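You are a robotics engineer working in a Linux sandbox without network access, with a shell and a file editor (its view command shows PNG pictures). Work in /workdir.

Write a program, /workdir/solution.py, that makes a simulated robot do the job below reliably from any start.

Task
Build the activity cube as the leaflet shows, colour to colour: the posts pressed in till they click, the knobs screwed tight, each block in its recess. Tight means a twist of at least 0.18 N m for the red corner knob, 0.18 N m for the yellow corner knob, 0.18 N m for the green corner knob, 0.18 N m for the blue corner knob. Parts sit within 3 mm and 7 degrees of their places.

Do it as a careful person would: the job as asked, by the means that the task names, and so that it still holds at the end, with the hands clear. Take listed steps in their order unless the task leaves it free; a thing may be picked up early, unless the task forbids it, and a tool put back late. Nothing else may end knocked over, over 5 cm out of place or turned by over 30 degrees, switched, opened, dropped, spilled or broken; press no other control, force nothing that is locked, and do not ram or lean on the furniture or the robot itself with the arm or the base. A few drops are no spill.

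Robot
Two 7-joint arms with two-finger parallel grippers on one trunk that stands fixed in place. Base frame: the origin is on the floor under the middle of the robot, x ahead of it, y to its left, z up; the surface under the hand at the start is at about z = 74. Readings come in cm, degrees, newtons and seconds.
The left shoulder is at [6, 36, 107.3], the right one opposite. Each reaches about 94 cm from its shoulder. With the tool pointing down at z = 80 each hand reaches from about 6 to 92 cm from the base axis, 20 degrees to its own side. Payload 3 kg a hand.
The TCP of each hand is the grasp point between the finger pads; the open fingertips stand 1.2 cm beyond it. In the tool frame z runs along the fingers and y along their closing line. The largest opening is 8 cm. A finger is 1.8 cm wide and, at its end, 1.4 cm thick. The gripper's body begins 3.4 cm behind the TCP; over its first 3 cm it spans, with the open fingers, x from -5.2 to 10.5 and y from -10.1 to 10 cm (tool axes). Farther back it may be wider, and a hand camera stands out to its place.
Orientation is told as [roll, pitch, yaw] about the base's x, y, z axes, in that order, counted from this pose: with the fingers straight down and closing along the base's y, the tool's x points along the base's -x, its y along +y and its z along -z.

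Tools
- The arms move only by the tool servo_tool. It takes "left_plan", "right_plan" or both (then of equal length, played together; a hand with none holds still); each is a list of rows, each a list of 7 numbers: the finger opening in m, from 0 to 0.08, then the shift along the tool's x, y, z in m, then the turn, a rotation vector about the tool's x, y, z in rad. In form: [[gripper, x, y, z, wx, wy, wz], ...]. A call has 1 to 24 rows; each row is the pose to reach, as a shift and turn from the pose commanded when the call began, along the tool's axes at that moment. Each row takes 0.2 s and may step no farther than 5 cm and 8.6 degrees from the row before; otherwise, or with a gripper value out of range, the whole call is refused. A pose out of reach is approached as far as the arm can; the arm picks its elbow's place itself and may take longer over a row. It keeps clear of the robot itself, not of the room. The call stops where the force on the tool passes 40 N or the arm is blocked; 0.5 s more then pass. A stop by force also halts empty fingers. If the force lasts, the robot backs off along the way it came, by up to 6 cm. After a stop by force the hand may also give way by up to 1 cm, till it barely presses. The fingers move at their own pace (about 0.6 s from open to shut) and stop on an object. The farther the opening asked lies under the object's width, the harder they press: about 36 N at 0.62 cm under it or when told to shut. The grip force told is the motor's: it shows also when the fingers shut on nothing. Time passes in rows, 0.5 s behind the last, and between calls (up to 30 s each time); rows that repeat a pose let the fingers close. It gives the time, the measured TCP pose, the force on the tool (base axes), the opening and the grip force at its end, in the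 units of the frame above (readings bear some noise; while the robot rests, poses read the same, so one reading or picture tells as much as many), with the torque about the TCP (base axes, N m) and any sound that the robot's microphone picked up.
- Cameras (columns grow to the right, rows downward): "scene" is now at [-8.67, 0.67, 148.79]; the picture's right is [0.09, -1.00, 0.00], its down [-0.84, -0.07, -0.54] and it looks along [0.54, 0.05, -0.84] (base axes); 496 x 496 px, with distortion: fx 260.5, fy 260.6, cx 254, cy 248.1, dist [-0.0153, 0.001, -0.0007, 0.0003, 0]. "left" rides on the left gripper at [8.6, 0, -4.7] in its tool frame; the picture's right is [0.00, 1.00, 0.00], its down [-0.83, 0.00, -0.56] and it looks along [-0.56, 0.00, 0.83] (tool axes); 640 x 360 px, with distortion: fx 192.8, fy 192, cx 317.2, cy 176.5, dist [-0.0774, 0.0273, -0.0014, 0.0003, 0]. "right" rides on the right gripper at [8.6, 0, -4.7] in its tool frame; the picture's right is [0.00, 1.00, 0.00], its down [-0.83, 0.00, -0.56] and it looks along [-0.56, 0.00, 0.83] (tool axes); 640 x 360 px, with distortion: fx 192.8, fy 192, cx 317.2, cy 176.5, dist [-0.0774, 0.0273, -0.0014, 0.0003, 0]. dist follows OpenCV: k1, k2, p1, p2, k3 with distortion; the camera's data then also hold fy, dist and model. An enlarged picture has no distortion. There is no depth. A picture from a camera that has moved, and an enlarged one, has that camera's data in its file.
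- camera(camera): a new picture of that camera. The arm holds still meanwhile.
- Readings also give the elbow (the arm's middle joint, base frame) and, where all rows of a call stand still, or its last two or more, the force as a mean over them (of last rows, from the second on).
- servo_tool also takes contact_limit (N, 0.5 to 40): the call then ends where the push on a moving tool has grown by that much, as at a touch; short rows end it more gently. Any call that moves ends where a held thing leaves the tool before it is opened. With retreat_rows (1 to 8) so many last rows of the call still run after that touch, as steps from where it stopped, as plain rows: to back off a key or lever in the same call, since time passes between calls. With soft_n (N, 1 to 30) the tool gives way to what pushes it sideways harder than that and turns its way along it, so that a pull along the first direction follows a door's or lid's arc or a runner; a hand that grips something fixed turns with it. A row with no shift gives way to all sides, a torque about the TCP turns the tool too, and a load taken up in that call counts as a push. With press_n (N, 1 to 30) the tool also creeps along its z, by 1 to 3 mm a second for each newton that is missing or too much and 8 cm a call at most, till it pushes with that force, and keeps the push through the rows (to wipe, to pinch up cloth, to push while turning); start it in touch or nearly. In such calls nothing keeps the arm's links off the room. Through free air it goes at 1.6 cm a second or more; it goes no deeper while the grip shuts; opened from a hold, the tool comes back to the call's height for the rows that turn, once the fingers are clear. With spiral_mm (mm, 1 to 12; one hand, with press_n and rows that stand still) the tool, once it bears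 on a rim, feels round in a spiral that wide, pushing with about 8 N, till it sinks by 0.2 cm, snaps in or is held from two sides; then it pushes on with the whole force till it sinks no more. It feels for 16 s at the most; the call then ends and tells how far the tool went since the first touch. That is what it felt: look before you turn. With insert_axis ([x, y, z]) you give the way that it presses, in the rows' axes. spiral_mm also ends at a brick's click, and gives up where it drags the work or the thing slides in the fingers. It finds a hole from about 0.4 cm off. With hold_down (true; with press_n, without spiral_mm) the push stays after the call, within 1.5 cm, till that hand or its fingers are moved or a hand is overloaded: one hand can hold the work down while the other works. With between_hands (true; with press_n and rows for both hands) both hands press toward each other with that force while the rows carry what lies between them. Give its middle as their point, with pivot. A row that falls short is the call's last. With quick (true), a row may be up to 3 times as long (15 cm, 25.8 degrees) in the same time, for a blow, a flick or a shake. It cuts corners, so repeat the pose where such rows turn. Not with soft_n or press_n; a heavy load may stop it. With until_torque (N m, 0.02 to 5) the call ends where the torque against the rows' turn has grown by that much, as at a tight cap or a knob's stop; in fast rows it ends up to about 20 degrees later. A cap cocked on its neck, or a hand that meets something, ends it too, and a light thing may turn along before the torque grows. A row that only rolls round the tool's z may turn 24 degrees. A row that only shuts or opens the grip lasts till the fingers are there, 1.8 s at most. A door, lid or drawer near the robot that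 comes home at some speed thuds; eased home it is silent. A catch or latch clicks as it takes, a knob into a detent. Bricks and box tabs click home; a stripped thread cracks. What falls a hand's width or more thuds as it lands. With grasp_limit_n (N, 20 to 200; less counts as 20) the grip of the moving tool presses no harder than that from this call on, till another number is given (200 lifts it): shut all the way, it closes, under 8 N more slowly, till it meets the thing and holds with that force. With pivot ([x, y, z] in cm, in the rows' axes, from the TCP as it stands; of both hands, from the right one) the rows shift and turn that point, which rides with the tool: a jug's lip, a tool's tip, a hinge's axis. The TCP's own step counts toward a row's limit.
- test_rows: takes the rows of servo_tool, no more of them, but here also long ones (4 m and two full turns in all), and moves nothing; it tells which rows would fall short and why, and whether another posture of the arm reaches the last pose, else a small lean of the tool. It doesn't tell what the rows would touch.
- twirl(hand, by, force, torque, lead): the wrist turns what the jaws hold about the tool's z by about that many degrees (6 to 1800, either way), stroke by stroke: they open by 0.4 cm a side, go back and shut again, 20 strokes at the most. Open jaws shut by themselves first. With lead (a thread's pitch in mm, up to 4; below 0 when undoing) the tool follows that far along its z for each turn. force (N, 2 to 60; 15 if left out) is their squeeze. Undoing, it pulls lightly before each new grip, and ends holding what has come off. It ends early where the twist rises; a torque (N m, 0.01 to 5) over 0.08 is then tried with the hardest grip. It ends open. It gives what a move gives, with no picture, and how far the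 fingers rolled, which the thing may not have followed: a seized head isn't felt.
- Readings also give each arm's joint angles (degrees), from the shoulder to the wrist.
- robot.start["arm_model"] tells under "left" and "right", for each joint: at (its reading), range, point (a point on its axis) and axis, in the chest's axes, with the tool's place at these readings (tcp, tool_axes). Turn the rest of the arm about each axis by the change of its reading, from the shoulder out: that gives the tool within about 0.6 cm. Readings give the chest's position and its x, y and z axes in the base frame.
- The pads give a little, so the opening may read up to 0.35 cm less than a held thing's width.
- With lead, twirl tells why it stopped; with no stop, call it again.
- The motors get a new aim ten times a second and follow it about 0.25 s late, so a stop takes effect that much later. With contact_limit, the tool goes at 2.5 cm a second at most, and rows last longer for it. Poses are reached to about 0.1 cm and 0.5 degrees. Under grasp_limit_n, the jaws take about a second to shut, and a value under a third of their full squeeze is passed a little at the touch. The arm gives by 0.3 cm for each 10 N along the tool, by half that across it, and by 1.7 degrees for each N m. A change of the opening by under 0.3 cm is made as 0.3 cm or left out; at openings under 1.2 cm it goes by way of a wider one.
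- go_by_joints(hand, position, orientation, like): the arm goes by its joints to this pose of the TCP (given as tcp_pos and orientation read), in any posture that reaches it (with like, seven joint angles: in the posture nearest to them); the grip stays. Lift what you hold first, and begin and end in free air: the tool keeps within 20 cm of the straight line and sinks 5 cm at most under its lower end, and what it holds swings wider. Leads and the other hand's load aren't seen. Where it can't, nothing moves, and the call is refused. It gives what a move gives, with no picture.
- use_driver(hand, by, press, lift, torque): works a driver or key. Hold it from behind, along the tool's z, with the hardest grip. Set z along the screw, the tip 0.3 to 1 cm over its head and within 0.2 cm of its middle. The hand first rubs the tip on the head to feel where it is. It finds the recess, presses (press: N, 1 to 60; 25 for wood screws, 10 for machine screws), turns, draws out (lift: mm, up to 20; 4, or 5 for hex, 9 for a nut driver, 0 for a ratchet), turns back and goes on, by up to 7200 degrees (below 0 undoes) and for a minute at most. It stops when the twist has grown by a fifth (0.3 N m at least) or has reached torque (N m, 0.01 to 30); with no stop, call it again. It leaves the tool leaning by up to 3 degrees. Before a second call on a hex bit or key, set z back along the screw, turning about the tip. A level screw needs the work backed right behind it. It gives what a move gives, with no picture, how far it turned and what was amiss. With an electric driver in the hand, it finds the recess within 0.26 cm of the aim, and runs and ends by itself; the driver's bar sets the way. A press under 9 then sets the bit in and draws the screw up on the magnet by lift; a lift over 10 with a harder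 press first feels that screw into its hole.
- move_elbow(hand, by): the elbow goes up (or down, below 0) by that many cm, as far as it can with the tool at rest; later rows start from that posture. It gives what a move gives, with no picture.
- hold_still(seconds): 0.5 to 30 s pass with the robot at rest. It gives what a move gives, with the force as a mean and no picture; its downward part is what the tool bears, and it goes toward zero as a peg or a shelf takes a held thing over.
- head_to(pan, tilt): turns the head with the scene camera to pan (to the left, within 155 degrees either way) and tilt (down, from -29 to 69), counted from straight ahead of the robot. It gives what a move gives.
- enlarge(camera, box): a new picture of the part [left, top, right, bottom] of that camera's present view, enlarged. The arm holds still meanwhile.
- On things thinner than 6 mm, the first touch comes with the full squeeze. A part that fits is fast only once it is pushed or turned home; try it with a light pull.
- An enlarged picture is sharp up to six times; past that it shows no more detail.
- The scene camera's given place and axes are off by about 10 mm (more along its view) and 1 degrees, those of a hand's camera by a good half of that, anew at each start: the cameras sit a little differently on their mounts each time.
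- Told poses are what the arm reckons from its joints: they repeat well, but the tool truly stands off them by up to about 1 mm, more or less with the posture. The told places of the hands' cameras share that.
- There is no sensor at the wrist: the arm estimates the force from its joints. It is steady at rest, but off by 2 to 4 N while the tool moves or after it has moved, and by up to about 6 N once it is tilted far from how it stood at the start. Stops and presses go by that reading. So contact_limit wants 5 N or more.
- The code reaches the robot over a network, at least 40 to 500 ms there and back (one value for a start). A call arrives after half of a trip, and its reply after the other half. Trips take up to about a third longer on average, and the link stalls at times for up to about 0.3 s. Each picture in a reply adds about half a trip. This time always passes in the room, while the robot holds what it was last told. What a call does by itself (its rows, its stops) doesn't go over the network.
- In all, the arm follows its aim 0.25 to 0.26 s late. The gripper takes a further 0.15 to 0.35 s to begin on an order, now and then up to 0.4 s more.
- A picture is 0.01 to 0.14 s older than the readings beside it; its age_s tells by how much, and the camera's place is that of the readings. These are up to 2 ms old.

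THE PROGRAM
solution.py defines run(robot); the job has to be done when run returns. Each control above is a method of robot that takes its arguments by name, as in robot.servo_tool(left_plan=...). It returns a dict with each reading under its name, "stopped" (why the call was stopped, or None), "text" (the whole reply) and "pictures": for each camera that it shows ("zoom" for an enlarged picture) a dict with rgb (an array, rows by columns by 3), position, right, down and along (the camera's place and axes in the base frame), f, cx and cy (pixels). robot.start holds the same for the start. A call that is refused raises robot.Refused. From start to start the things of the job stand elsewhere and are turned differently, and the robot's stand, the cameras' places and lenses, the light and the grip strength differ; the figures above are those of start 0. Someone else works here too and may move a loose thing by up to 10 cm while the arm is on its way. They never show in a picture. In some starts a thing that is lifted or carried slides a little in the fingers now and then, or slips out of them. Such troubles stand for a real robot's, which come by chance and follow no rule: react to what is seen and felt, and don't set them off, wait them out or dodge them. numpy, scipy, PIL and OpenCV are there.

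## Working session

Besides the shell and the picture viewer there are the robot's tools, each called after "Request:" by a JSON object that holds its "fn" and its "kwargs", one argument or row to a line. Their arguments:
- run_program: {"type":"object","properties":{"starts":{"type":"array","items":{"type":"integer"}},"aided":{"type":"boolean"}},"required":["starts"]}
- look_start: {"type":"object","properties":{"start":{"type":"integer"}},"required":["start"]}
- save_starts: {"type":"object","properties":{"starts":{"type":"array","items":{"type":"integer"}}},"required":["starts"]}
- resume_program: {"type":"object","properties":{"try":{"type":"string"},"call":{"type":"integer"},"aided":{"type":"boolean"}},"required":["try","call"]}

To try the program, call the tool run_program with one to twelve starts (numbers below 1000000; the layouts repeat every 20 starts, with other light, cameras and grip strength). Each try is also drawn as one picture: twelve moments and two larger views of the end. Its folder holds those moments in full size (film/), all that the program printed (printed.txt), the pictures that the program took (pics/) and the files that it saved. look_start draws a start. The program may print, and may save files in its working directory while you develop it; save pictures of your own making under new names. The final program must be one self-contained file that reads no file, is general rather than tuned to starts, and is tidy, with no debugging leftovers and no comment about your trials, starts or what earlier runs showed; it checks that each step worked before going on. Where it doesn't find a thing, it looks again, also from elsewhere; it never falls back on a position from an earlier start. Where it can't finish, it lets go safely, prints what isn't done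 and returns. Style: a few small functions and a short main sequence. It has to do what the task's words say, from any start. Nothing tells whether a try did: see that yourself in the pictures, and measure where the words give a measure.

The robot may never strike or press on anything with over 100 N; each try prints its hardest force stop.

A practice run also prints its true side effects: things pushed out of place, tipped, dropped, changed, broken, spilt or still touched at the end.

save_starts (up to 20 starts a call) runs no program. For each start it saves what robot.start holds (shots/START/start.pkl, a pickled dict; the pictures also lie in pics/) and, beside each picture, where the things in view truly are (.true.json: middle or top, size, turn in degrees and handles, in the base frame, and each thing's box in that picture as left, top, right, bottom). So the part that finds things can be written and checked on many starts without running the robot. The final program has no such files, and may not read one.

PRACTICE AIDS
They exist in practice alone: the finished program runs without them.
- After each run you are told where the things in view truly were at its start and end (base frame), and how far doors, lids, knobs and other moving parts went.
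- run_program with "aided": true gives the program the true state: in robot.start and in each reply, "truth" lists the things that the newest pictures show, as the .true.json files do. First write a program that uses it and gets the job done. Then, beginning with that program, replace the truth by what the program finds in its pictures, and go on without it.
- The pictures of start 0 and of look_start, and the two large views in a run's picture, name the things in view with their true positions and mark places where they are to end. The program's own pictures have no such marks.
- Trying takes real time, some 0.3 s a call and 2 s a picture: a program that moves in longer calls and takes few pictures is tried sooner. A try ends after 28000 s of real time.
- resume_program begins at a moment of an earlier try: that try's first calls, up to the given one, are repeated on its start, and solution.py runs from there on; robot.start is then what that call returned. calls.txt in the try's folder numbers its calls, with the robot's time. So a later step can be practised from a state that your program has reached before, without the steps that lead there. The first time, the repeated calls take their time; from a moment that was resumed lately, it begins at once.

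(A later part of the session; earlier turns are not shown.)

Request:
{"fn": "run_program", "kwargs": {
  "starts": [30,34,40,41,42,43,44,45,46,47,48,49]
}}

```text
start 30: the program ran to its end; ended at 1760 s after 604 calls; force stops 0; side effects: none; picture: runs/028_start30/film.png
truly, at the start (base frame, cm): cube base middle [62.5, 0.7, 75.0], turned -90.0 degrees; orange sun panel middle [64.5, -21.3, 78.6], turned -90.0 degrees; purple star panel middle [52.1, -21.3, 78.6], turned -90.0 degrees; teal raindrop panel middle [70.7, -21.3, 78.6], turned -90.0 degrees; pink heart panel middle [58.3, -21.3, 78.6], turned -90.0 degrees; cube lid middle [65.0, 27.2, 76.4], turned -90.0 degrees; red round block middle [51.1, 24.3, 75.9], turned -90.0 degrees; blue square block middle [51.1, 35.9, 75.9], turned -90.0 degrees; green triangle block middle [50.9, 30.6, 75.9], turned -60.0 degrees; yellow hexagon block middle [51.1, 18.5, 75.9], turned -90.0 degrees; red corner post middle [58.3, -31.8, 80.4], turned -90.0 degrees; red corner knob middle [64.5, -37.6, 75.4], turned -135.0 degrees; yellow corner post middle [70.7, -31.8, 80.4], turned -90.0 degrees; yellow corner knob middle [52.1, -37.6, 75.4], turned -135.0 degrees; green corner post middle [52.1, -31.8, 80.4], turned -90.0 degrees; green corner knob middle [70.7, -37.6, 75.4], turned -135.0 degrees
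truly, at the end (base frame, cm): cube base middle [62.8, 0.3, 75.0], turned -92.0 degrees; orange sun panel middle [56.0, 0.5, 80.2], turned -91.0 degrees; purple star panel middle [62.7, -6.6, 80.2], turned 178.0 degrees; teal raindrop panel middle [69.6, 0.1, 80.2], turned -92.0 degrees; pink heart panel middle [63.1, 7.1, 80.2], turned 178.0 degrees; cube lid middle [62.9, 0.2, 86.5], turned -92.0 degrees; red round block middle [51.1, 24.3, 75.9], turned -90.0 degrees; blue square block middle [51.1, 35.9, 75.9], turned -90.0 degrees; green triangle block middle [50.9, 30.6, 75.9], turned -60.0 degrees; yellow hexagon block middle [51.1, 18.5, 75.9], turned -90.0 degrees; red corner post middle [56.2, 7.3, 80.9], turned -92.0 degrees; red corner knob middle [64.5, -37.5, 75.4], turned -135.0 degrees; yellow corner post middle [55.8, -6.3, 80.9], turned -92.0 degrees; yellow corner knob middle [55.8, -6.3, 86.9], turned -154.0 degrees; green corner post middle [69.4, -6.7, 80.9], turned -92.0 degrees; green corner knob middle [69.4, -6.7, 86.9], turned -152.0 degrees
1590 yellow knob Setback: it did not get tight
1656 yellow knob Setback: it is not to be seen
1689 yellow knob Setback: it is not to be seen
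1724 yellow knob Setback: it is not to be seen
1758 yellow knob Setback: it is not to be seen
1758 yellow knob Stopped, as it is not to be seen. Not done: yellow knob, red knob, yellow block, green block, blue block, red block
cpu 43

start 34: the program ran to its end; ended at 1614 s after 585 calls; force stops 0; side effects: none; picture: runs/028_start34/film.png
truly, at the start (base frame, cm): cube base middle [59.0, 4.3, 75.0], turned -90.0 degrees; orange sun panel middle [61.0, -17.8, 78.6], turned -90.0 degrees; purple star panel middle [48.6, -17.8, 78.6], turned -90.0 degrees; teal raindrop panel middle [67.2, -17.8, 78.6], turned -90.0 degrees; pink heart panel middle [54.8, -17.8, 78.6], turned -90.0 degrees; cube lid middle [61.5, 30.8, 76.4], turned -90.0 degrees; red round block middle [47.6, 27.9, 75.9], turned -90.0 degrees; blue square block middle [47.6, 39.5, 75.9], turned -90.0 degrees; green triangle block middle [47.3, 34.1, 75.9], turned -60.0 degrees; yellow hexagon block middle [47.6, 22.1, 75.9], turned -90.0 degrees; red corner post middle [54.8, -28.3, 80.4], turned -90.0 degrees; red corner knob middle [61.0, -34.1, 75.4], turned -135.0 degrees; yellow corner post middle [67.2, -28.3, 80.4], turned -90.0 degrees; yellow corner knob middle [48.6, -34.1, 75.4], turned -135.0 degrees; green corner post middle [48.6, -28.3, 80.4], turned -90.0 degrees; green corner knob middle [67.2, -34.1, 75.4], turned -135.0 degrees
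truly, at the end (base frame, cm): cube base middle [58.2, 4.5, 75.0], turned -90.0 degrees; orange sun panel middle [51.4, 4.4, 80.2], turned -90.0 degrees; purple star panel middle [58.3, -2.3, 80.2], turned -180.0 degrees; teal raindrop panel middle [65.0, 4.5, 80.2], turned -90.0 degrees; pink heart panel middle [58.2, 11.3, 80.2], turned -180.0 degrees; cube lid middle [58.2, 4.6, 86.5], turned -90.0 degrees; red round block middle [53.2, 4.6, 86.6], turned -6.0 degrees; blue square block middle [58.2, -0.4, 86.6], turned -91.0 degrees; green triangle block middle [62.6, 5.1, 86.6], turned -59.0 degrees; yellow hexagon block middle [58.1, 9.5, 86.6], turned -90.0 degrees; red corner post middle [51.4, 11.3, 80.9], turned -90.0 degrees; red corner knob middle [51.4, 11.3, 86.9], turned -145.0 degrees; yellow corner post middle [51.5, -2.3, 80.9], turned -90.0 degrees; yellow corner knob middle [51.5, -2.3, 86.9], turned -152.0 degrees; green corner post middle [65.0, -2.2, 80.9], turned -90.0 degrees; green corner knob middle [65.0, -2.2, 86.9], turned -144.0 degrees
cpu 33

start 40: the program ran to its end; ended at 1635 s after 604 calls; force stops 0; side effects: none; picture: runs/028_start40/film.png
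truly, at the start (base frame, cm): cube base middle [44.6, 6.8, 75.0], turned -90.0 degrees; orange sun panel middle [46.9, -17.8, 78.6], turned -90.0 degrees; purple star panel middle [34.5, -17.8, 78.6], turned -90.0 degrees; teal raindrop panel middle [53.1, -17.8, 78.6], turned -90.0 degrees; pink heart panel middle [40.7, -17.8, 78.6], turned -90.0 degrees; cube lid middle [47.2, 33.3, 76.4], turned -92.0 degrees; red round block middle [33.2, 30.8, 75.9], turned -92.0 degrees; blue square block middle [33.5, 42.4, 75.9], turned -92.0 degrees; green triangle block middle [33.1, 37.1, 75.9], turned -62.0 degrees; yellow hexagon block middle [33.0, 25.0, 75.9], turned -92.0 degrees; red corner post middle [40.7, -28.3, 80.4], turned -90.0 degrees; red corner knob middle [46.9, -34.1, 75.4], turned -135.0 degrees; yellow corner post middle [53.1, -28.3, 80.4], turned -90.0 degrees; yellow corner knob middle [34.5, -34.1, 75.4], turned -135.0 degrees; green corner post middle [34.5, -28.3, 80.4], turned -90.0 degrees; green corner knob middle [53.1, -34.1, 75.4], turned -135.0 degrees
truly, at the end (base frame, cm): cube base middle [44.7, 6.6, 75.0], turned -93.0 degrees; orange sun panel middle [37.9, 6.9, 80.2], turned -93.0 degrees; purple star panel middle [44.4, -0.2, 80.2], turned 177.0 degrees; teal raindrop panel middle [51.5, 6.2, 80.2], turned -93.0 degrees; pink heart panel middle [45.0, 13.4, 80.2], turned 177.0 degrees; cube lid middle [44.8, 6.6, 86.5], turned -93.0 degrees; red round block middle [39.8, 6.8, 86.6], turned -7.0 degrees; blue square block middle [44.5, 1.6, 86.6], turned -92.0 degrees; green triangle block middle [49.2, 6.8, 86.6], turned -63.0 degrees; yellow hexagon block middle [45.0, 11.6, 86.6], turned -93.0 degrees; red corner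 post middle [38.2, 13.7, 80.9], turned -93.0 degrees; red corner knob middle [38.2, 13.7, 86.9], turned -150.0 degrees; yellow corner post middle [37.6, 0.1, 80.9], turned -93.0 degrees; yellow corner knob middle [37.6, 0.1, 86.9], turned -152.0 degrees; green corner post middle [51.1, -0.5, 80.9], turned -93.0 degrees; green corner knob middle [51.1, -0.5, 86.9], turned -154.0 degrees
cpu 35

start 41: the program ran to its end; ended at 1844 s after 599 calls; force stops 1, the hardest at 40 N; side effects: none; picture: runs/028_start41/film.png
truly, at the start (base frame, cm): cube base middle [55.0, 2.1, 75.0], turned -86.0 degrees; orange sun panel middle [56.8, -20.9, 78.6], turned -90.0 degrees; purple star panel middle [44.4, -20.9, 78.6], turned -90.0 degrees; teal raindrop panel middle [63.0, -20.9, 78.6], turned -90.0 degrees; pink heart panel middle [50.6, -20.9, 78.6], turned -90.0 degrees; cube lid middle [57.9, 29.0, 76.4], turned -90.0 degrees; red round block middle [44.0, 26.2, 75.9], turned -90.0 degrees; blue square block middle [44.0, 37.8, 75.9], turned -90.0 degrees; green triangle block middle [43.7, 32.5, 75.9], turned -60.0 degrees; yellow hexagon block middle [43.9, 20.4, 75.9], turned -90.0 degrees; red corner post middle [50.6, -31.4, 80.4], turned -90.0 degrees; red corner knob middle [56.8, -37.2, 75.4], turned -135.0 degrees; yellow corner post middle [63.0, -31.4, 80.4], turned -90.0 degrees; yellow corner knob middle [44.4, -37.2, 75.4], turned -135.0 degrees; green corner post middle [44.4, -31.4, 80.4], turned -90.0 degrees; green corner knob middle [63.0, -37.2, 75.4], turned -135.0 degrees
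truly, at the end (base frame, cm): cube base middle [55.4, 1.8, 75.0], turned -87.0 degrees; orange sun panel middle [48.6, 1.5, 80.2], turned -87.0 degrees; purple star panel middle [55.8, -5.0, 80.2], turned -177.0 degrees; teal raindrop panel middle [62.2, 2.3, 80.2], turned -87.0 degrees; pink heart panel middle [55.1, 8.7, 80.2], turned -177.0 degrees; cube lid middle [55.5, 1.8, 86.5], turned -87.0 degrees; red round block middle [50.5, 1.6, 86.6], turned -6.0 degrees; blue square block middle [55.7, -3.2, 86.6], turned -87.0 degrees; green triangle block middle [59.8, 2.4, 86.6], turned -57.0 degrees; yellow hexagon block middle [55.2, 6.9, 86.6], turned -148.0 degrees; red corner post middle [48.3, 8.3, 80.9], turned -87.0 degrees; red corner knob middle [48.3, 8.3, 86.9], turned -149.0 degrees; yellow corner post middle [49.0, -5.3, 80.9], turned -87.0 degrees; yellow corner knob middle [49.0, -5.3, 86.9], turned -132.0 degrees; green corner post middle [62.5, -4.6, 80.9], turned -87.0 degrees; green corner knob middle [62.5, -4.6, 86.9], turned -146.0 degrees
cpu 37

start 42: the program ran to its end; ended at 1739 s after 621 calls; force stops 0; side effects: none; picture: runs/028_start42/film.png
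truly, at the start (base frame, cm): cube base middle [55.4, 7.8, 75.0], turned -90.0 degrees; orange sun panel middle [57.5, -14.2, 78.6], turned -90.0 degrees; purple star panel middle [45.1, -14.2, 78.6], turned -90.0 degrees; teal raindrop panel middle [63.7, -14.2, 78.6], turned -90.0 degrees; pink heart panel middle [51.3, -14.2, 78.6], turned -90.0 degrees; cube lid middle [58.0, 34.3, 76.4], turned -90.0 degrees; red round block middle [44.1, 31.4, 75.9], turned -90.0 degrees; blue square block middle [44.1, 43.0, 75.9], turned -90.0 degrees; green triangle block middle [43.8, 37.7, 75.9], turned -60.0 degrees; yellow hexagon block middle [44.1, 25.6, 75.9], turned -90.0 degrees; red corner post middle [51.3, -24.7, 80.4], turned -90.0 degrees; red corner knob middle [57.5, -30.5, 75.4], turned -135.0 degrees; yellow corner post middle [63.7, -24.7, 80.4], turned -90.0 degrees; yellow corner knob middle [45.1, -30.5, 75.4], turned -135.0 degrees; green corner post middle [45.1, -24.7, 80.4], turned -90.0 degrees; green corner knob middle [63.7, -30.5, 75.4], turned -135.0 degrees
truly, at the end (base frame, cm): cube base middle [55.2, 7.3, 75.0], turned -87.0 degrees; orange sun panel middle [48.5, 6.9, 80.2], turned -87.0 degrees; purple star panel middle [55.7, 0.6, 80.2], turned 3.0 degrees; teal raindrop panel middle [62.0, 7.6, 80.2], turned -87.0 degrees; pink heart panel middle [55.0, 14.1, 80.2], turned -177.0 degrees; cube lid middle [55.3, 7.4, 86.5], turned -87.0 degrees; red round block middle [50.4, 7.1, 86.6], turned -5.0 degrees; blue square block middle [55.7, 2.5, 86.6], turned -87.0 degrees; green triangle block middle [59.7, 8.1, 86.6], turned -57.0 degrees; yellow hexagon block middle [55.1, 12.4, 86.6], turned -147.0 degrees; red corner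 post middle [48.1, 13.8, 80.9], turned -87.0 degrees; red corner knob middle [48.1, 13.8, 86.9], turned -143.0 degrees; yellow corner post middle [48.8, 0.2, 80.9], turned -87.0 degrees; yellow corner knob middle [48.8, 0.2, 86.9], turned -148.0 degrees; green corner post middle [62.4, 0.9, 80.9], turned -87.0 degrees; green corner knob middle [62.4, 0.9, 86.9], turned -141.0 degrees
361 purple panel Setback: it slipped out of the fingers
cpu 36

start 43: the program ran to its end; ended at 749 s after 545 calls; force stops 0; side effects: none; picture: runs/028_start43/film.png
truly, at the start (base frame, cm): cube base middle [62.2, 3.9, 75.0], turned -91.0 degrees; orange sun panel middle [64.6, -21.3, 78.6], turned -90.0 degrees; purple star panel middle [52.2, -21.3, 78.6], turned -90.0 degrees; teal raindrop panel middle [70.8, -21.3, 78.6], turned -90.0 degrees; pink heart panel middle [58.4, -21.3, 78.6], turned -90.0 degrees; cube lid middle [64.8, 30.1, 76.4], turned -90.0 degrees; red round block middle [50.8, 27.3, 75.9], turned -90.0 degrees; blue square block middle [50.9, 38.9, 75.9], turned -90.0 degrees; green triangle block middle [50.6, 33.5, 75.9], turned -60.0 degrees; yellow hexagon block middle [50.8, 21.5, 75.9], turned -90.0 degrees; red corner post middle [58.4, -31.8, 80.4], turned -90.0 degrees; red corner knob middle [64.6, -37.6, 75.4], turned -135.0 degrees; yellow corner post middle [70.8, -31.8, 80.4], turned -90.0 degrees; yellow corner knob middle [52.2, -37.6, 75.4], turned -135.0 degrees; green corner post middle [52.2, -31.8, 80.4], turned -90.0 degrees; green corner knob middle [70.8, -37.6, 75.4], turned -135.0 degrees
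truly, at the end (base frame, cm): cube base middle [60.7, 4.4, 75.0], turned -86.0 degrees; orange sun panel middle [64.7, -21.8, 78.6], turned -92.0 degrees; purple star panel middle [52.3, -21.4, 78.6], turned -92.0 degrees; teal raindrop panel middle [71.0, -22.0, 78.6], turned -92.0 degrees; pink heart panel middle [58.4, -27.6, 79.7], turned -92.0 degrees; cube lid middle [64.8, 30.1, 76.4], turned -90.0 degrees; red round block middle [50.8, 27.3, 75.9], turned -90.0 degrees; blue square block middle [50.9, 38.9, 75.9], turned -90.0 degrees; green triangle block middle [50.6, 33.5, 75.9], turned -60.0 degrees; yellow hexagon block middle [50.8, 21.5, 75.9], turned -90.0 degrees; red corner post middle [53.4, 10.7, 80.9], turned -86.0 degrees; red corner knob middle [64.2, -38.1, 75.4], turned -137.0 degrees; yellow corner post middle [54.4, -2.9, 80.9], turned -86.0 degrees; yellow corner knob middle [51.8, -37.7, 75.4], turned -137.0 degrees; green corner post middle [68.0, -1.9, 80.9], turned -86.0 degrees; green corner knob middle [70.5, -38.3, 75.4], turned -137.0 degrees
370 pink panel Setback: it cannot be made out in the hand
528 pink panel Setback: it cannot be made out in the hand
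625 pink panel Setback: it is not to be seen
677 pink panel Setback: it is not to be seen
746 pink panel Setback: it is not to be seen
746 pink panel Stopped, as it is not to be seen. Not done: pink panel, teal panel, purple panel, orange panel, lid, blue knob, green knob, yellow knob, red knob, yellow block, green block, blue block, red block
cpu 63

start 44: the program ran to its end; ended at 1543 s after 609 calls; force stops 0; side effects: none; picture: runs/028_start44/film.png
truly, at the start (base frame, cm): cube base middle [59.0, -2.8, 75.0], turned -90.0 degrees; orange sun panel middle [60.2, -24.5, 78.6], turned -90.0 degrees; purple star panel middle [47.8, -24.6, 78.6], turned -90.0 degrees; teal raindrop panel middle [66.4, -24.5, 78.6], turned -90.0 degrees; pink heart panel middle [54.0, -24.6, 78.6], turned -90.0 degrees; cube lid middle [61.5, 26.3, 76.4], turned -94.0 degrees; red round block middle [47.4, 24.3, 75.9], turned -94.0 degrees; blue square block middle [48.2, 35.9, 75.9], turned -94.0 degrees; green triangle block middle [47.6, 30.6, 75.9], turned -64.0 degrees; yellow hexagon block middle [47.0, 18.5, 75.9], turned -94.0 degrees; red corner post middle [54.1, -35.1, 80.4], turned -90.0 degrees; red corner knob middle [60.3, -40.8, 75.4], turned -135.0 degrees; yellow corner post middle [66.5, -35.0, 80.4], turned -90.0 degrees; yellow corner knob middle [47.9, -40.9, 75.4], turned -135.0 degrees; green corner post middle [47.9, -35.1, 80.4], turned -90.0 degrees; green corner knob middle [66.5, -40.8, 75.4], turned -135.0 degrees
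truly, at the end (base frame, cm): cube base middle [58.7, -2.8, 75.0], turned -89.0 degrees; orange sun panel middle [52.0, -2.7, 80.2], turned -89.0 degrees; purple star panel middle [58.9, -9.5, 80.2], turned -179.0 degrees; teal raindrop panel middle [65.5, -2.7, 80.2], turned -90.0 degrees; pink heart panel middle [58.7, 4.0, 80.2], turned -179.0 degrees; cube lid middle [58.8, -2.7, 86.5], turned -90.0 degrees; red round block middle [53.8, -2.8, 86.6], turned -5.0 degrees; blue square block middle [58.9, -7.7, 86.6], turned -90.0 degrees; green triangle block middle [63.3, -2.2, 86.6], turned -59.0 degrees; yellow hexagon block middle [58.9, 2.3, 86.6], turned -89.0 degrees; red corner post middle [51.9, 4.0, 80.9], turned -90.0 degrees; red corner knob middle [51.9, 4.0, 86.9], turned -146.0 degrees; yellow corner post middle [52.0, -9.6, 80.9], turned -89.0 degrees; yellow corner knob middle [52.0, -9.6, 86.9], turned -144.0 degrees; green corner post middle [65.6, -9.5, 80.9], turned -90.0 degrees; green corner knob middle [65.6, -9.5, 86.9], turned -143.0 degrees
cpu 35

start 45: the program ran to its end; ended at 1826 s after 616 calls; force stops 0; side effects: none; picture: runs/028_start45/film.png
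truly, at the start (base frame, cm): cube base middle [59.0, 11.3, 75.0], turned -90.0 degrees; orange sun panel middle [60.8, -10.5, 78.6], turned -90.0 degrees; purple star panel middle [48.4, -10.4, 78.6], turned -90.0 degrees; teal raindrop panel middle [67.0, -10.5, 78.6], turned -90.0 degrees; pink heart panel middle [54.6, -10.5, 78.6], turned -90.0 degrees; cube lid middle [61.5, 37.8, 76.4], turned -90.0 degrees; red round block middle [47.6, 34.9, 75.9], turned -90.0 degrees; blue square block middle [47.6, 46.5, 75.9], turned -90.0 degrees; green triangle block middle [47.3, 41.2, 75.9], turned -60.0 degrees; yellow hexagon block middle [47.6, 29.1, 75.9], turned -90.0 degrees; red corner post middle [54.5, -21.0, 80.4], turned -90.0 degrees; red corner knob middle [60.7, -26.8, 75.4], turned -135.0 degrees; yellow corner post middle [66.9, -21.0, 80.4], turned -90.0 degrees; yellow corner knob middle [48.3, -26.7, 75.4], turned -135.0 degrees; green corner post middle [48.3, -20.9, 80.4], turned -90.0 degrees; green corner knob middle [66.9, -26.8, 75.4], turned -135.0 degrees
truly, at the end (base frame, cm): cube base middle [54.7, 11.3, 75.0], turned -91.0 degrees; orange sun panel middle [47.9, 11.4, 80.2], turned -91.0 degrees; purple star panel middle [54.7, 4.5, 80.2], turned 179.0 degrees; teal raindrop panel middle [61.5, 11.3, 80.2], turned -90.0 degrees; pink heart panel middle [54.8, 18.1, 80.2], turned 180.0 degrees; cube lid middle [54.8, 11.3, 86.5], turned -91.0 degrees; red round block middle [49.8, 11.4, 86.6], turned 10.0 degrees; blue square block middle [54.7, 6.4, 86.6], turned -91.0 degrees; green triangle block middle [59.1, 11.7, 86.6], turned -60.0 degrees; yellow hexagon block middle [54.7, 16.3, 86.6], turned -30.0 degrees; red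 corner post middle [47.9, 18.2, 80.9], turned -91.0 degrees; red corner knob middle [47.9, 18.2, 86.9], turned -155.0 degrees; yellow corner post middle [47.8, 4.6, 80.9], turned -91.0 degrees; yellow corner knob middle [47.8, 4.6, 86.9], turned -153.0 degrees; green corner post middle [61.4, 4.4, 80.9], turned -90.0 degrees; green corner knob middle [61.4, 4.4, 86.9], turned -156.0 degrees
cpu 35

start 46: the program ran to its end; ended at 608 s after 438 calls; force stops 0; side effects: none; picture: runs/028_start46/film.png
truly, at the start (base frame, cm): cube base middle [59.5, 0.6, 75.0], turned -84.0 degrees; orange sun panel middle [61.0, -24.8, 78.6], turned -90.0 degrees; purple star panel middle [48.6, -24.8, 78.6], turned -90.0 degrees; teal raindrop panel middle [67.2, -24.8, 78.6], turned -90.0 degrees; pink heart panel middle [54.8, -24.8, 78.6], turned -90.0 degrees; cube lid middle [61.5, 27.5, 76.4], turned -89.0 degrees; red round block middle [47.6, 24.3, 75.9], turned -89.0 degrees; blue square block middle [47.4, 35.9, 75.9], turned -89.0 degrees; green triangle block middle [47.2, 30.5, 75.9], turned -59.0 degrees; yellow hexagon block middle [47.7, 18.5, 75.9], turned -89.0 degrees; red corner post middle [54.8, -35.3, 80.4], turned -90.0 degrees; red corner knob middle [61.0, -41.1, 75.4], turned -135.0 degrees; yellow corner post middle [67.2, -35.3, 80.4], turned -90.0 degrees; yellow corner knob middle [48.6, -41.1, 75.4], turned -135.0 degrees; green corner post middle [48.6, -35.3, 80.4], turned -90.0 degrees; green corner knob middle [67.2, -41.1, 75.4], turned -135.0 degrees
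truly, at the end (base frame, cm): cube base middle [59.5, 0.6, 75.0], turned -84.0 degrees; orange sun panel middle [61.0, -24.8, 78.6], turned -90.0 degrees; purple star panel middle [48.6, -24.8, 78.6], turned -90.0 degrees; teal raindrop panel middle [67.2, -24.8, 78.6], turned -90.0 degrees; pink heart panel middle [54.8, -24.8, 78.6], turned -90.0 degrees; cube lid middle [61.5, 27.5, 76.4], turned -89.0 degrees; red round block middle [47.6, 24.3, 75.9], turned -89.0 degrees; blue square block middle [47.4, 35.9, 75.9], turned -89.0 degrees; green triangle block middle [47.2, 30.5, 75.9], turned -59.0 degrees; yellow hexagon block middle [47.7, 18.5, 75.9], turned -89.0 degrees; red corner post middle [59.8, -35.0, 77.1], turned -86.0 degrees; red corner knob middle [61.0, -41.1, 75.4], turned -135.0 degrees; yellow corner post middle [53.4, -6.8, 80.9], turned -84.0 degrees; yellow corner knob middle [48.6, -41.1, 75.4], turned -135.0 degrees; green corner post middle [67.0, -5.4, 80.9], turned -84.0 degrees; green corner knob middle [67.2, -41.1, 75.4], turned -135.0 degrees
266 red post Setback: it slipped out of the fingers
333 red post Setback: the fingers did not close on it
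422 red post Setback: it is not to be seen
510 red post Setback: it is not to be seen
598 red post Setback: it is not to be seen
602 red post Stopped, as it is not to be seen. Not done: red post, pink panel, teal panel, purple panel, orange panel, lid, blue knob, green knob, yellow knob, red knob, yellow block, green block, blue block, red block
cpu 55

start 47: the program ran to its end; ended at 703 s after 519 calls; force stops 0; side effects: none; picture: runs/028_start47/film.png
truly, at the start (base frame, cm): cube base middle [60.6, 3.3, 75.0], turned -66.0 degrees; orange sun panel middle [64.6, -21.3, 78.6], turned -90.0 degrees; purple star panel middle [52.2, -21.3, 78.6], turned -90.0 degrees; teal raindrop panel middle [70.8, -21.3, 78.6], turned -90.0 degrees; pink heart panel middle [58.4, -21.3, 78.6], turned -90.0 degrees; cube lid middle [64.9, 30.7, 76.4], turned -92.0 degrees; red round block middle [50.9, 28.1, 75.9], turned -92.0 degrees; blue square block middle [51.2, 39.7, 75.9], turned -92.0 degrees; green triangle block middle [50.8, 34.4, 75.9], turned -62.0 degrees; yellow hexagon block middle [50.7, 22.3, 75.9], turned -92.0 degrees; red corner post middle [58.4, -31.8, 80.4], turned -90.0 degrees; red corner knob middle [64.6, -37.6, 75.4], turned -135.0 degrees; yellow corner post middle [70.8, -31.8, 80.4], turned -90.0 degrees; yellow corner knob middle [52.2, -37.6, 75.4], turned -135.0 degrees; green corner post middle [52.2, -31.8, 80.4], turned -90.0 degrees; green corner knob middle [70.8, -37.6, 75.4], turned -135.0 degrees
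truly, at the end (base frame, cm): cube base middle [60.6, 3.4, 75.0], turned -66.0 degrees; orange sun panel middle [64.4, -21.3, 78.6], turned -90.0 degrees; purple star panel middle [57.8, -18.4, 77.8], turned -48.0 degrees; teal raindrop panel middle [66.8, 6.2, 80.2], turned -66.0 degrees; pink heart panel middle [57.8, 9.5, 80.2], turned -156.0 degrees; cube lid middle [64.9, 30.7, 76.4], turned -92.0 degrees; red round block middle [50.9, 28.1, 75.9], turned -92.0 degrees; blue square block middle [51.2, 39.7, 75.9], turned -92.0 degrees; green triangle block middle [50.8, 34.4, 75.9], turned -62.0 degrees; yellow hexagon block middle [50.7, 22.3, 75.9], turned -92.0 degrees; red corner post middle [51.6, 6.7, 80.9], turned -65.0 degrees; red corner knob middle [64.5, -37.6, 75.4], turned -135.0 degrees; yellow corner post middle [57.2, -5.6, 80.9], turned -66.0 degrees; yellow corner knob middle [52.1, -37.6, 75.4], turned -135.0 degrees; green corner post middle [69.6, 0.0, 80.9], turned -66.0 degrees; green corner knob middle [70.7, -37.6, 75.4], turned -135.0 degrees
395 purple panel Setback: it slipped out of the fingers
421 purple panel Setback: it slipped out of the fingers
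512 purple panel Setback: it is not to be seen
600 purple panel Setback: it is not to be seen
693 purple panel Setback: it is not to be seen
696 purple panel Stopped, as it is not to be seen. Not done: purple panel, orange panel, lid, blue knob, green knob, yellow knob, red knob, yellow block, green block, blue block, red block
cpu 55

start 48: the program ran to its end; ended at 1562 s after 591 calls; force stops 0; side effects: none; picture: runs/028_start48/film.png
truly, at the start (base frame, cm): cube base middle [62.4, 8.0, 75.0], turned -95.0 degrees; orange sun panel middle [64.5, -14.2, 78.6], turned -90.0 degrees; purple star panel middle [52.1, -14.2, 78.6], turned -90.0 degrees; teal raindrop panel middle [70.7, -14.2, 78.6], turned -90.0 degrees; pink heart panel middle [58.3, -14.2, 78.6], turned -90.0 degrees; cube lid middle [64.6, 34.8, 76.4], turned -93.0 degrees; red round block middle [50.5, 32.5, 75.9], turned -93.0 degrees; blue square block middle [51.1, 44.1, 75.9], turned -93.0 degrees; green triangle block middle [50.6, 38.7, 75.9], turned -63.0 degrees; yellow hexagon block middle [50.3, 26.7, 75.9], turned -93.0 degrees; red corner post middle [58.3, -24.7, 80.4], turned -90.0 degrees; red corner knob middle [64.5, -30.5, 75.4], turned -135.0 degrees; yellow corner post middle [70.7, -24.7, 80.4], turned -90.0 degrees; yellow corner knob middle [52.1, -30.5, 75.4], turned -135.0 degrees; green corner post middle [52.1, -24.7, 80.4], turned -90.0 degrees; green corner knob middle [70.7, -30.5, 75.4], turned -135.0 degrees
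truly, at the end (base frame, cm): cube base middle [57.7, 8.3, 75.0], turned -95.0 degrees; orange sun panel middle [51.0, 8.9, 80.2], turned -95.0 degrees; purple star panel middle [57.3, 1.5, 80.2], turned 175.0 degrees; teal raindrop panel middle [64.5, 7.8, 80.2], turned -95.0 degrees; pink heart panel middle [58.3, 15.1, 80.2], turned 175.0 degrees; cube lid middle [57.8, 8.2, 86.5], turned -95.0 degrees; red round block middle [52.7, 8.6, 86.6], turned -17.0 degrees; blue square block middle [57.4, 3.2, 86.6], turned -94.0 degrees; green triangle block middle [62.2, 8.2, 86.6], turned -65.0 degrees; yellow hexagon block middle [58.2, 13.2, 86.6], turned -94.0 degrees; red corner post middle [51.5, 15.6, 80.9], turned -95.0 degrees; red corner knob middle [51.5, 15.6, 86.9], turned -149.0 degrees; yellow corner post middle [50.4, 2.0, 80.9], turned -95.0 degrees; yellow corner knob middle [50.4, 2.0, 86.9], turned -152.0 degrees; green corner post middle [64.0, 0.9, 80.9], turned -95.0 degrees; green corner knob middle [64.0, 0.9, 86.9], turned -151.0 degrees
cpu 37

start 49: the program ran to its end; ended at 1622 s after 610 calls; force stops 0; side effects: none; picture: runs/028_start49/film.png
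truly, at the start (base frame, cm): cube base middle [65.7, 5.2, 75.0], turned -90.0 degrees; orange sun panel middle [68.1, -17.8, 78.6], turned -90.0 degrees; purple star panel middle [55.7, -17.8, 78.6], turned -90.0 degrees; teal raindrop panel middle [74.3, -17.8, 78.6], turned -90.0 degrees; pink heart panel middle [61.9, -17.8, 78.6], turned -90.0 degrees; cube lid middle [68.3, 31.1, 76.4], turned -89.0 degrees; red round block middle [54.4, 28.1, 75.9], turned -89.0 degrees; blue square block middle [54.3, 39.7, 75.9], turned -89.0 degrees; green triangle block middle [54.1, 34.3, 75.9], turned -59.0 degrees; yellow hexagon block middle [54.5, 22.3, 75.9], turned -89.0 degrees; red corner post middle [61.9, -28.3, 80.4], turned -90.0 degrees; red corner knob middle [68.1, -34.1, 75.4], turned -135.0 degrees; yellow corner post middle [74.3, -28.3, 80.4], turned -90.0 degrees; yellow corner knob middle [55.7, -34.1, 75.4], turned -135.0 degrees; green corner post middle [55.7, -28.3, 80.4], turned -90.0 degrees; green corner knob middle [74.3, -34.1, 75.4], turned -135.0 degrees
truly, at the end (base frame, cm): cube base middle [60.1, 5.0, 75.0], turned -90.0 degrees; orange sun panel middle [53.2, 4.9, 80.2], turned -90.0 degrees; purple star panel middle [60.1, -1.8, 80.2], turned -179.0 degrees; teal raindrop panel middle [66.9, 5.0, 80.2], turned -90.0 degrees; pink heart panel middle [60.0, 11.8, 80.2], turned -180.0 degrees; cube lid middle [60.2, 5.0, 86.5], turned -90.0 degrees; red round block middle [55.2, 5.0, 86.6], turned 1.0 degrees; blue square block middle [60.1, 0.1, 86.6], turned -89.0 degrees; green triangle block middle [64.6, 4.6, 86.6], turned 61.0 degrees; yellow hexagon block middle [60.1, 10.0, 86.6], turned -89.0 degrees; red corner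 post middle [53.2, 11.7, 80.9], turned -90.0 degrees; red corner knob middle [53.2, 11.7, 86.9], turned -153.0 degrees; yellow corner post middle [53.3, -1.9, 80.9], turned -90.0 degrees; yellow corner knob middle [53.3, -1.9, 86.9], turned -152.0 degrees; green corner post middle [66.9, -1.8, 80.9], turned -90.0 degrees; green corner knob middle [66.9, -1.8, 86.9], turned -150.0 degrees
cpu 37
```

```bash
cd /workdir; ls; ls runs | tail -20; cat lg.sh; wc -l cube.py dev.py
```

```text
__pycache__
arm.py
cal1.py
cal2.py
cube.py
dbg.py
dev.py
exp.py
faults.py
lg.sh
lib0.py
meas.py
mont.py
my
pics
runs
shots
show.py
solution.py
start0
t1.py
t2.py
vis.py
025_start34
025_start35
025_start36
025_start37
025_start38
025_start39
026_start35
027_start35
028_start30
028_start34
028_start40
028_start41
028_start42
028_start43
028_start44
028_start45
028_start46
028_start47
028_start48
028_start49
#!/bin/bash
# compact summary of a run folder
for d in "$@"; do echo "## $d $(tail -1 $d/log.txt | cut -c1-5)s"; python - "$d" <<'P'
import sys,re
L=open(sys.argv[1]+'/log.txt').read().split('\n'); part=''; out=[]; roll=0
for l in L:
    m=re.match(r' *(\d+) =  (.*) call (\d+)',l)
    if m: part=m.group(2); continue
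    t=l[:4].strip()
    if ' !! ' in l: out.append(f'{t} {part}: {l[8:130]}')
    elif '=  held ' in l:
        v=[float(x) for x in re.search(r'\[(.*)\]',l).group(1).split()]
        if abs(v[2])>.2 or 'True' in l: out.append(f'{t} {part} held {v}')
    elif ' insert ' in l and 'False' in l: out.append(l[:120])
    elif 'astray' in l and ' = ' in l: out.append(l[:120])
    elif 'spiral_mm' in l: out.append(f'{t} {part} spiral {l[l.rfind("[")-1:] if "went" in l else ""}')
    elif "'press_n': 8}" in l: out.append(f'{t} {part} press')
    elif 'snap' in l: out.append('snap '+(re.search(r"\{'(.*?)\}",l) or [0,'?'])[1][-2:])
    elif ' twirl ' in l:
        roll+=float(re.search(r'rolled: ([-0-9.]+)',l).group(1))
        if 'twist' in l: out.append(f'tight {roll:.0f}'); roll=0
    elif re.match(r' *\d+ ! ',l): out.append(f'{t} {part}: '+l[l.find(' w ')+1:][:150])
    elif 'lift' in l and 'panel' not in part and 'post' not in part and abs(float(l.split()[-1]))>.2: out.append(f'{t} {part} {l[5:].strip()}')
    elif 'likeliest' in l and ('None' in l or 'Arm' in l): out.append(f'{t} {part} {l[5:].strip()}')
print('; '.join(out))
P
done
  952 cube.py
   86 dev.py
 1038 total
```

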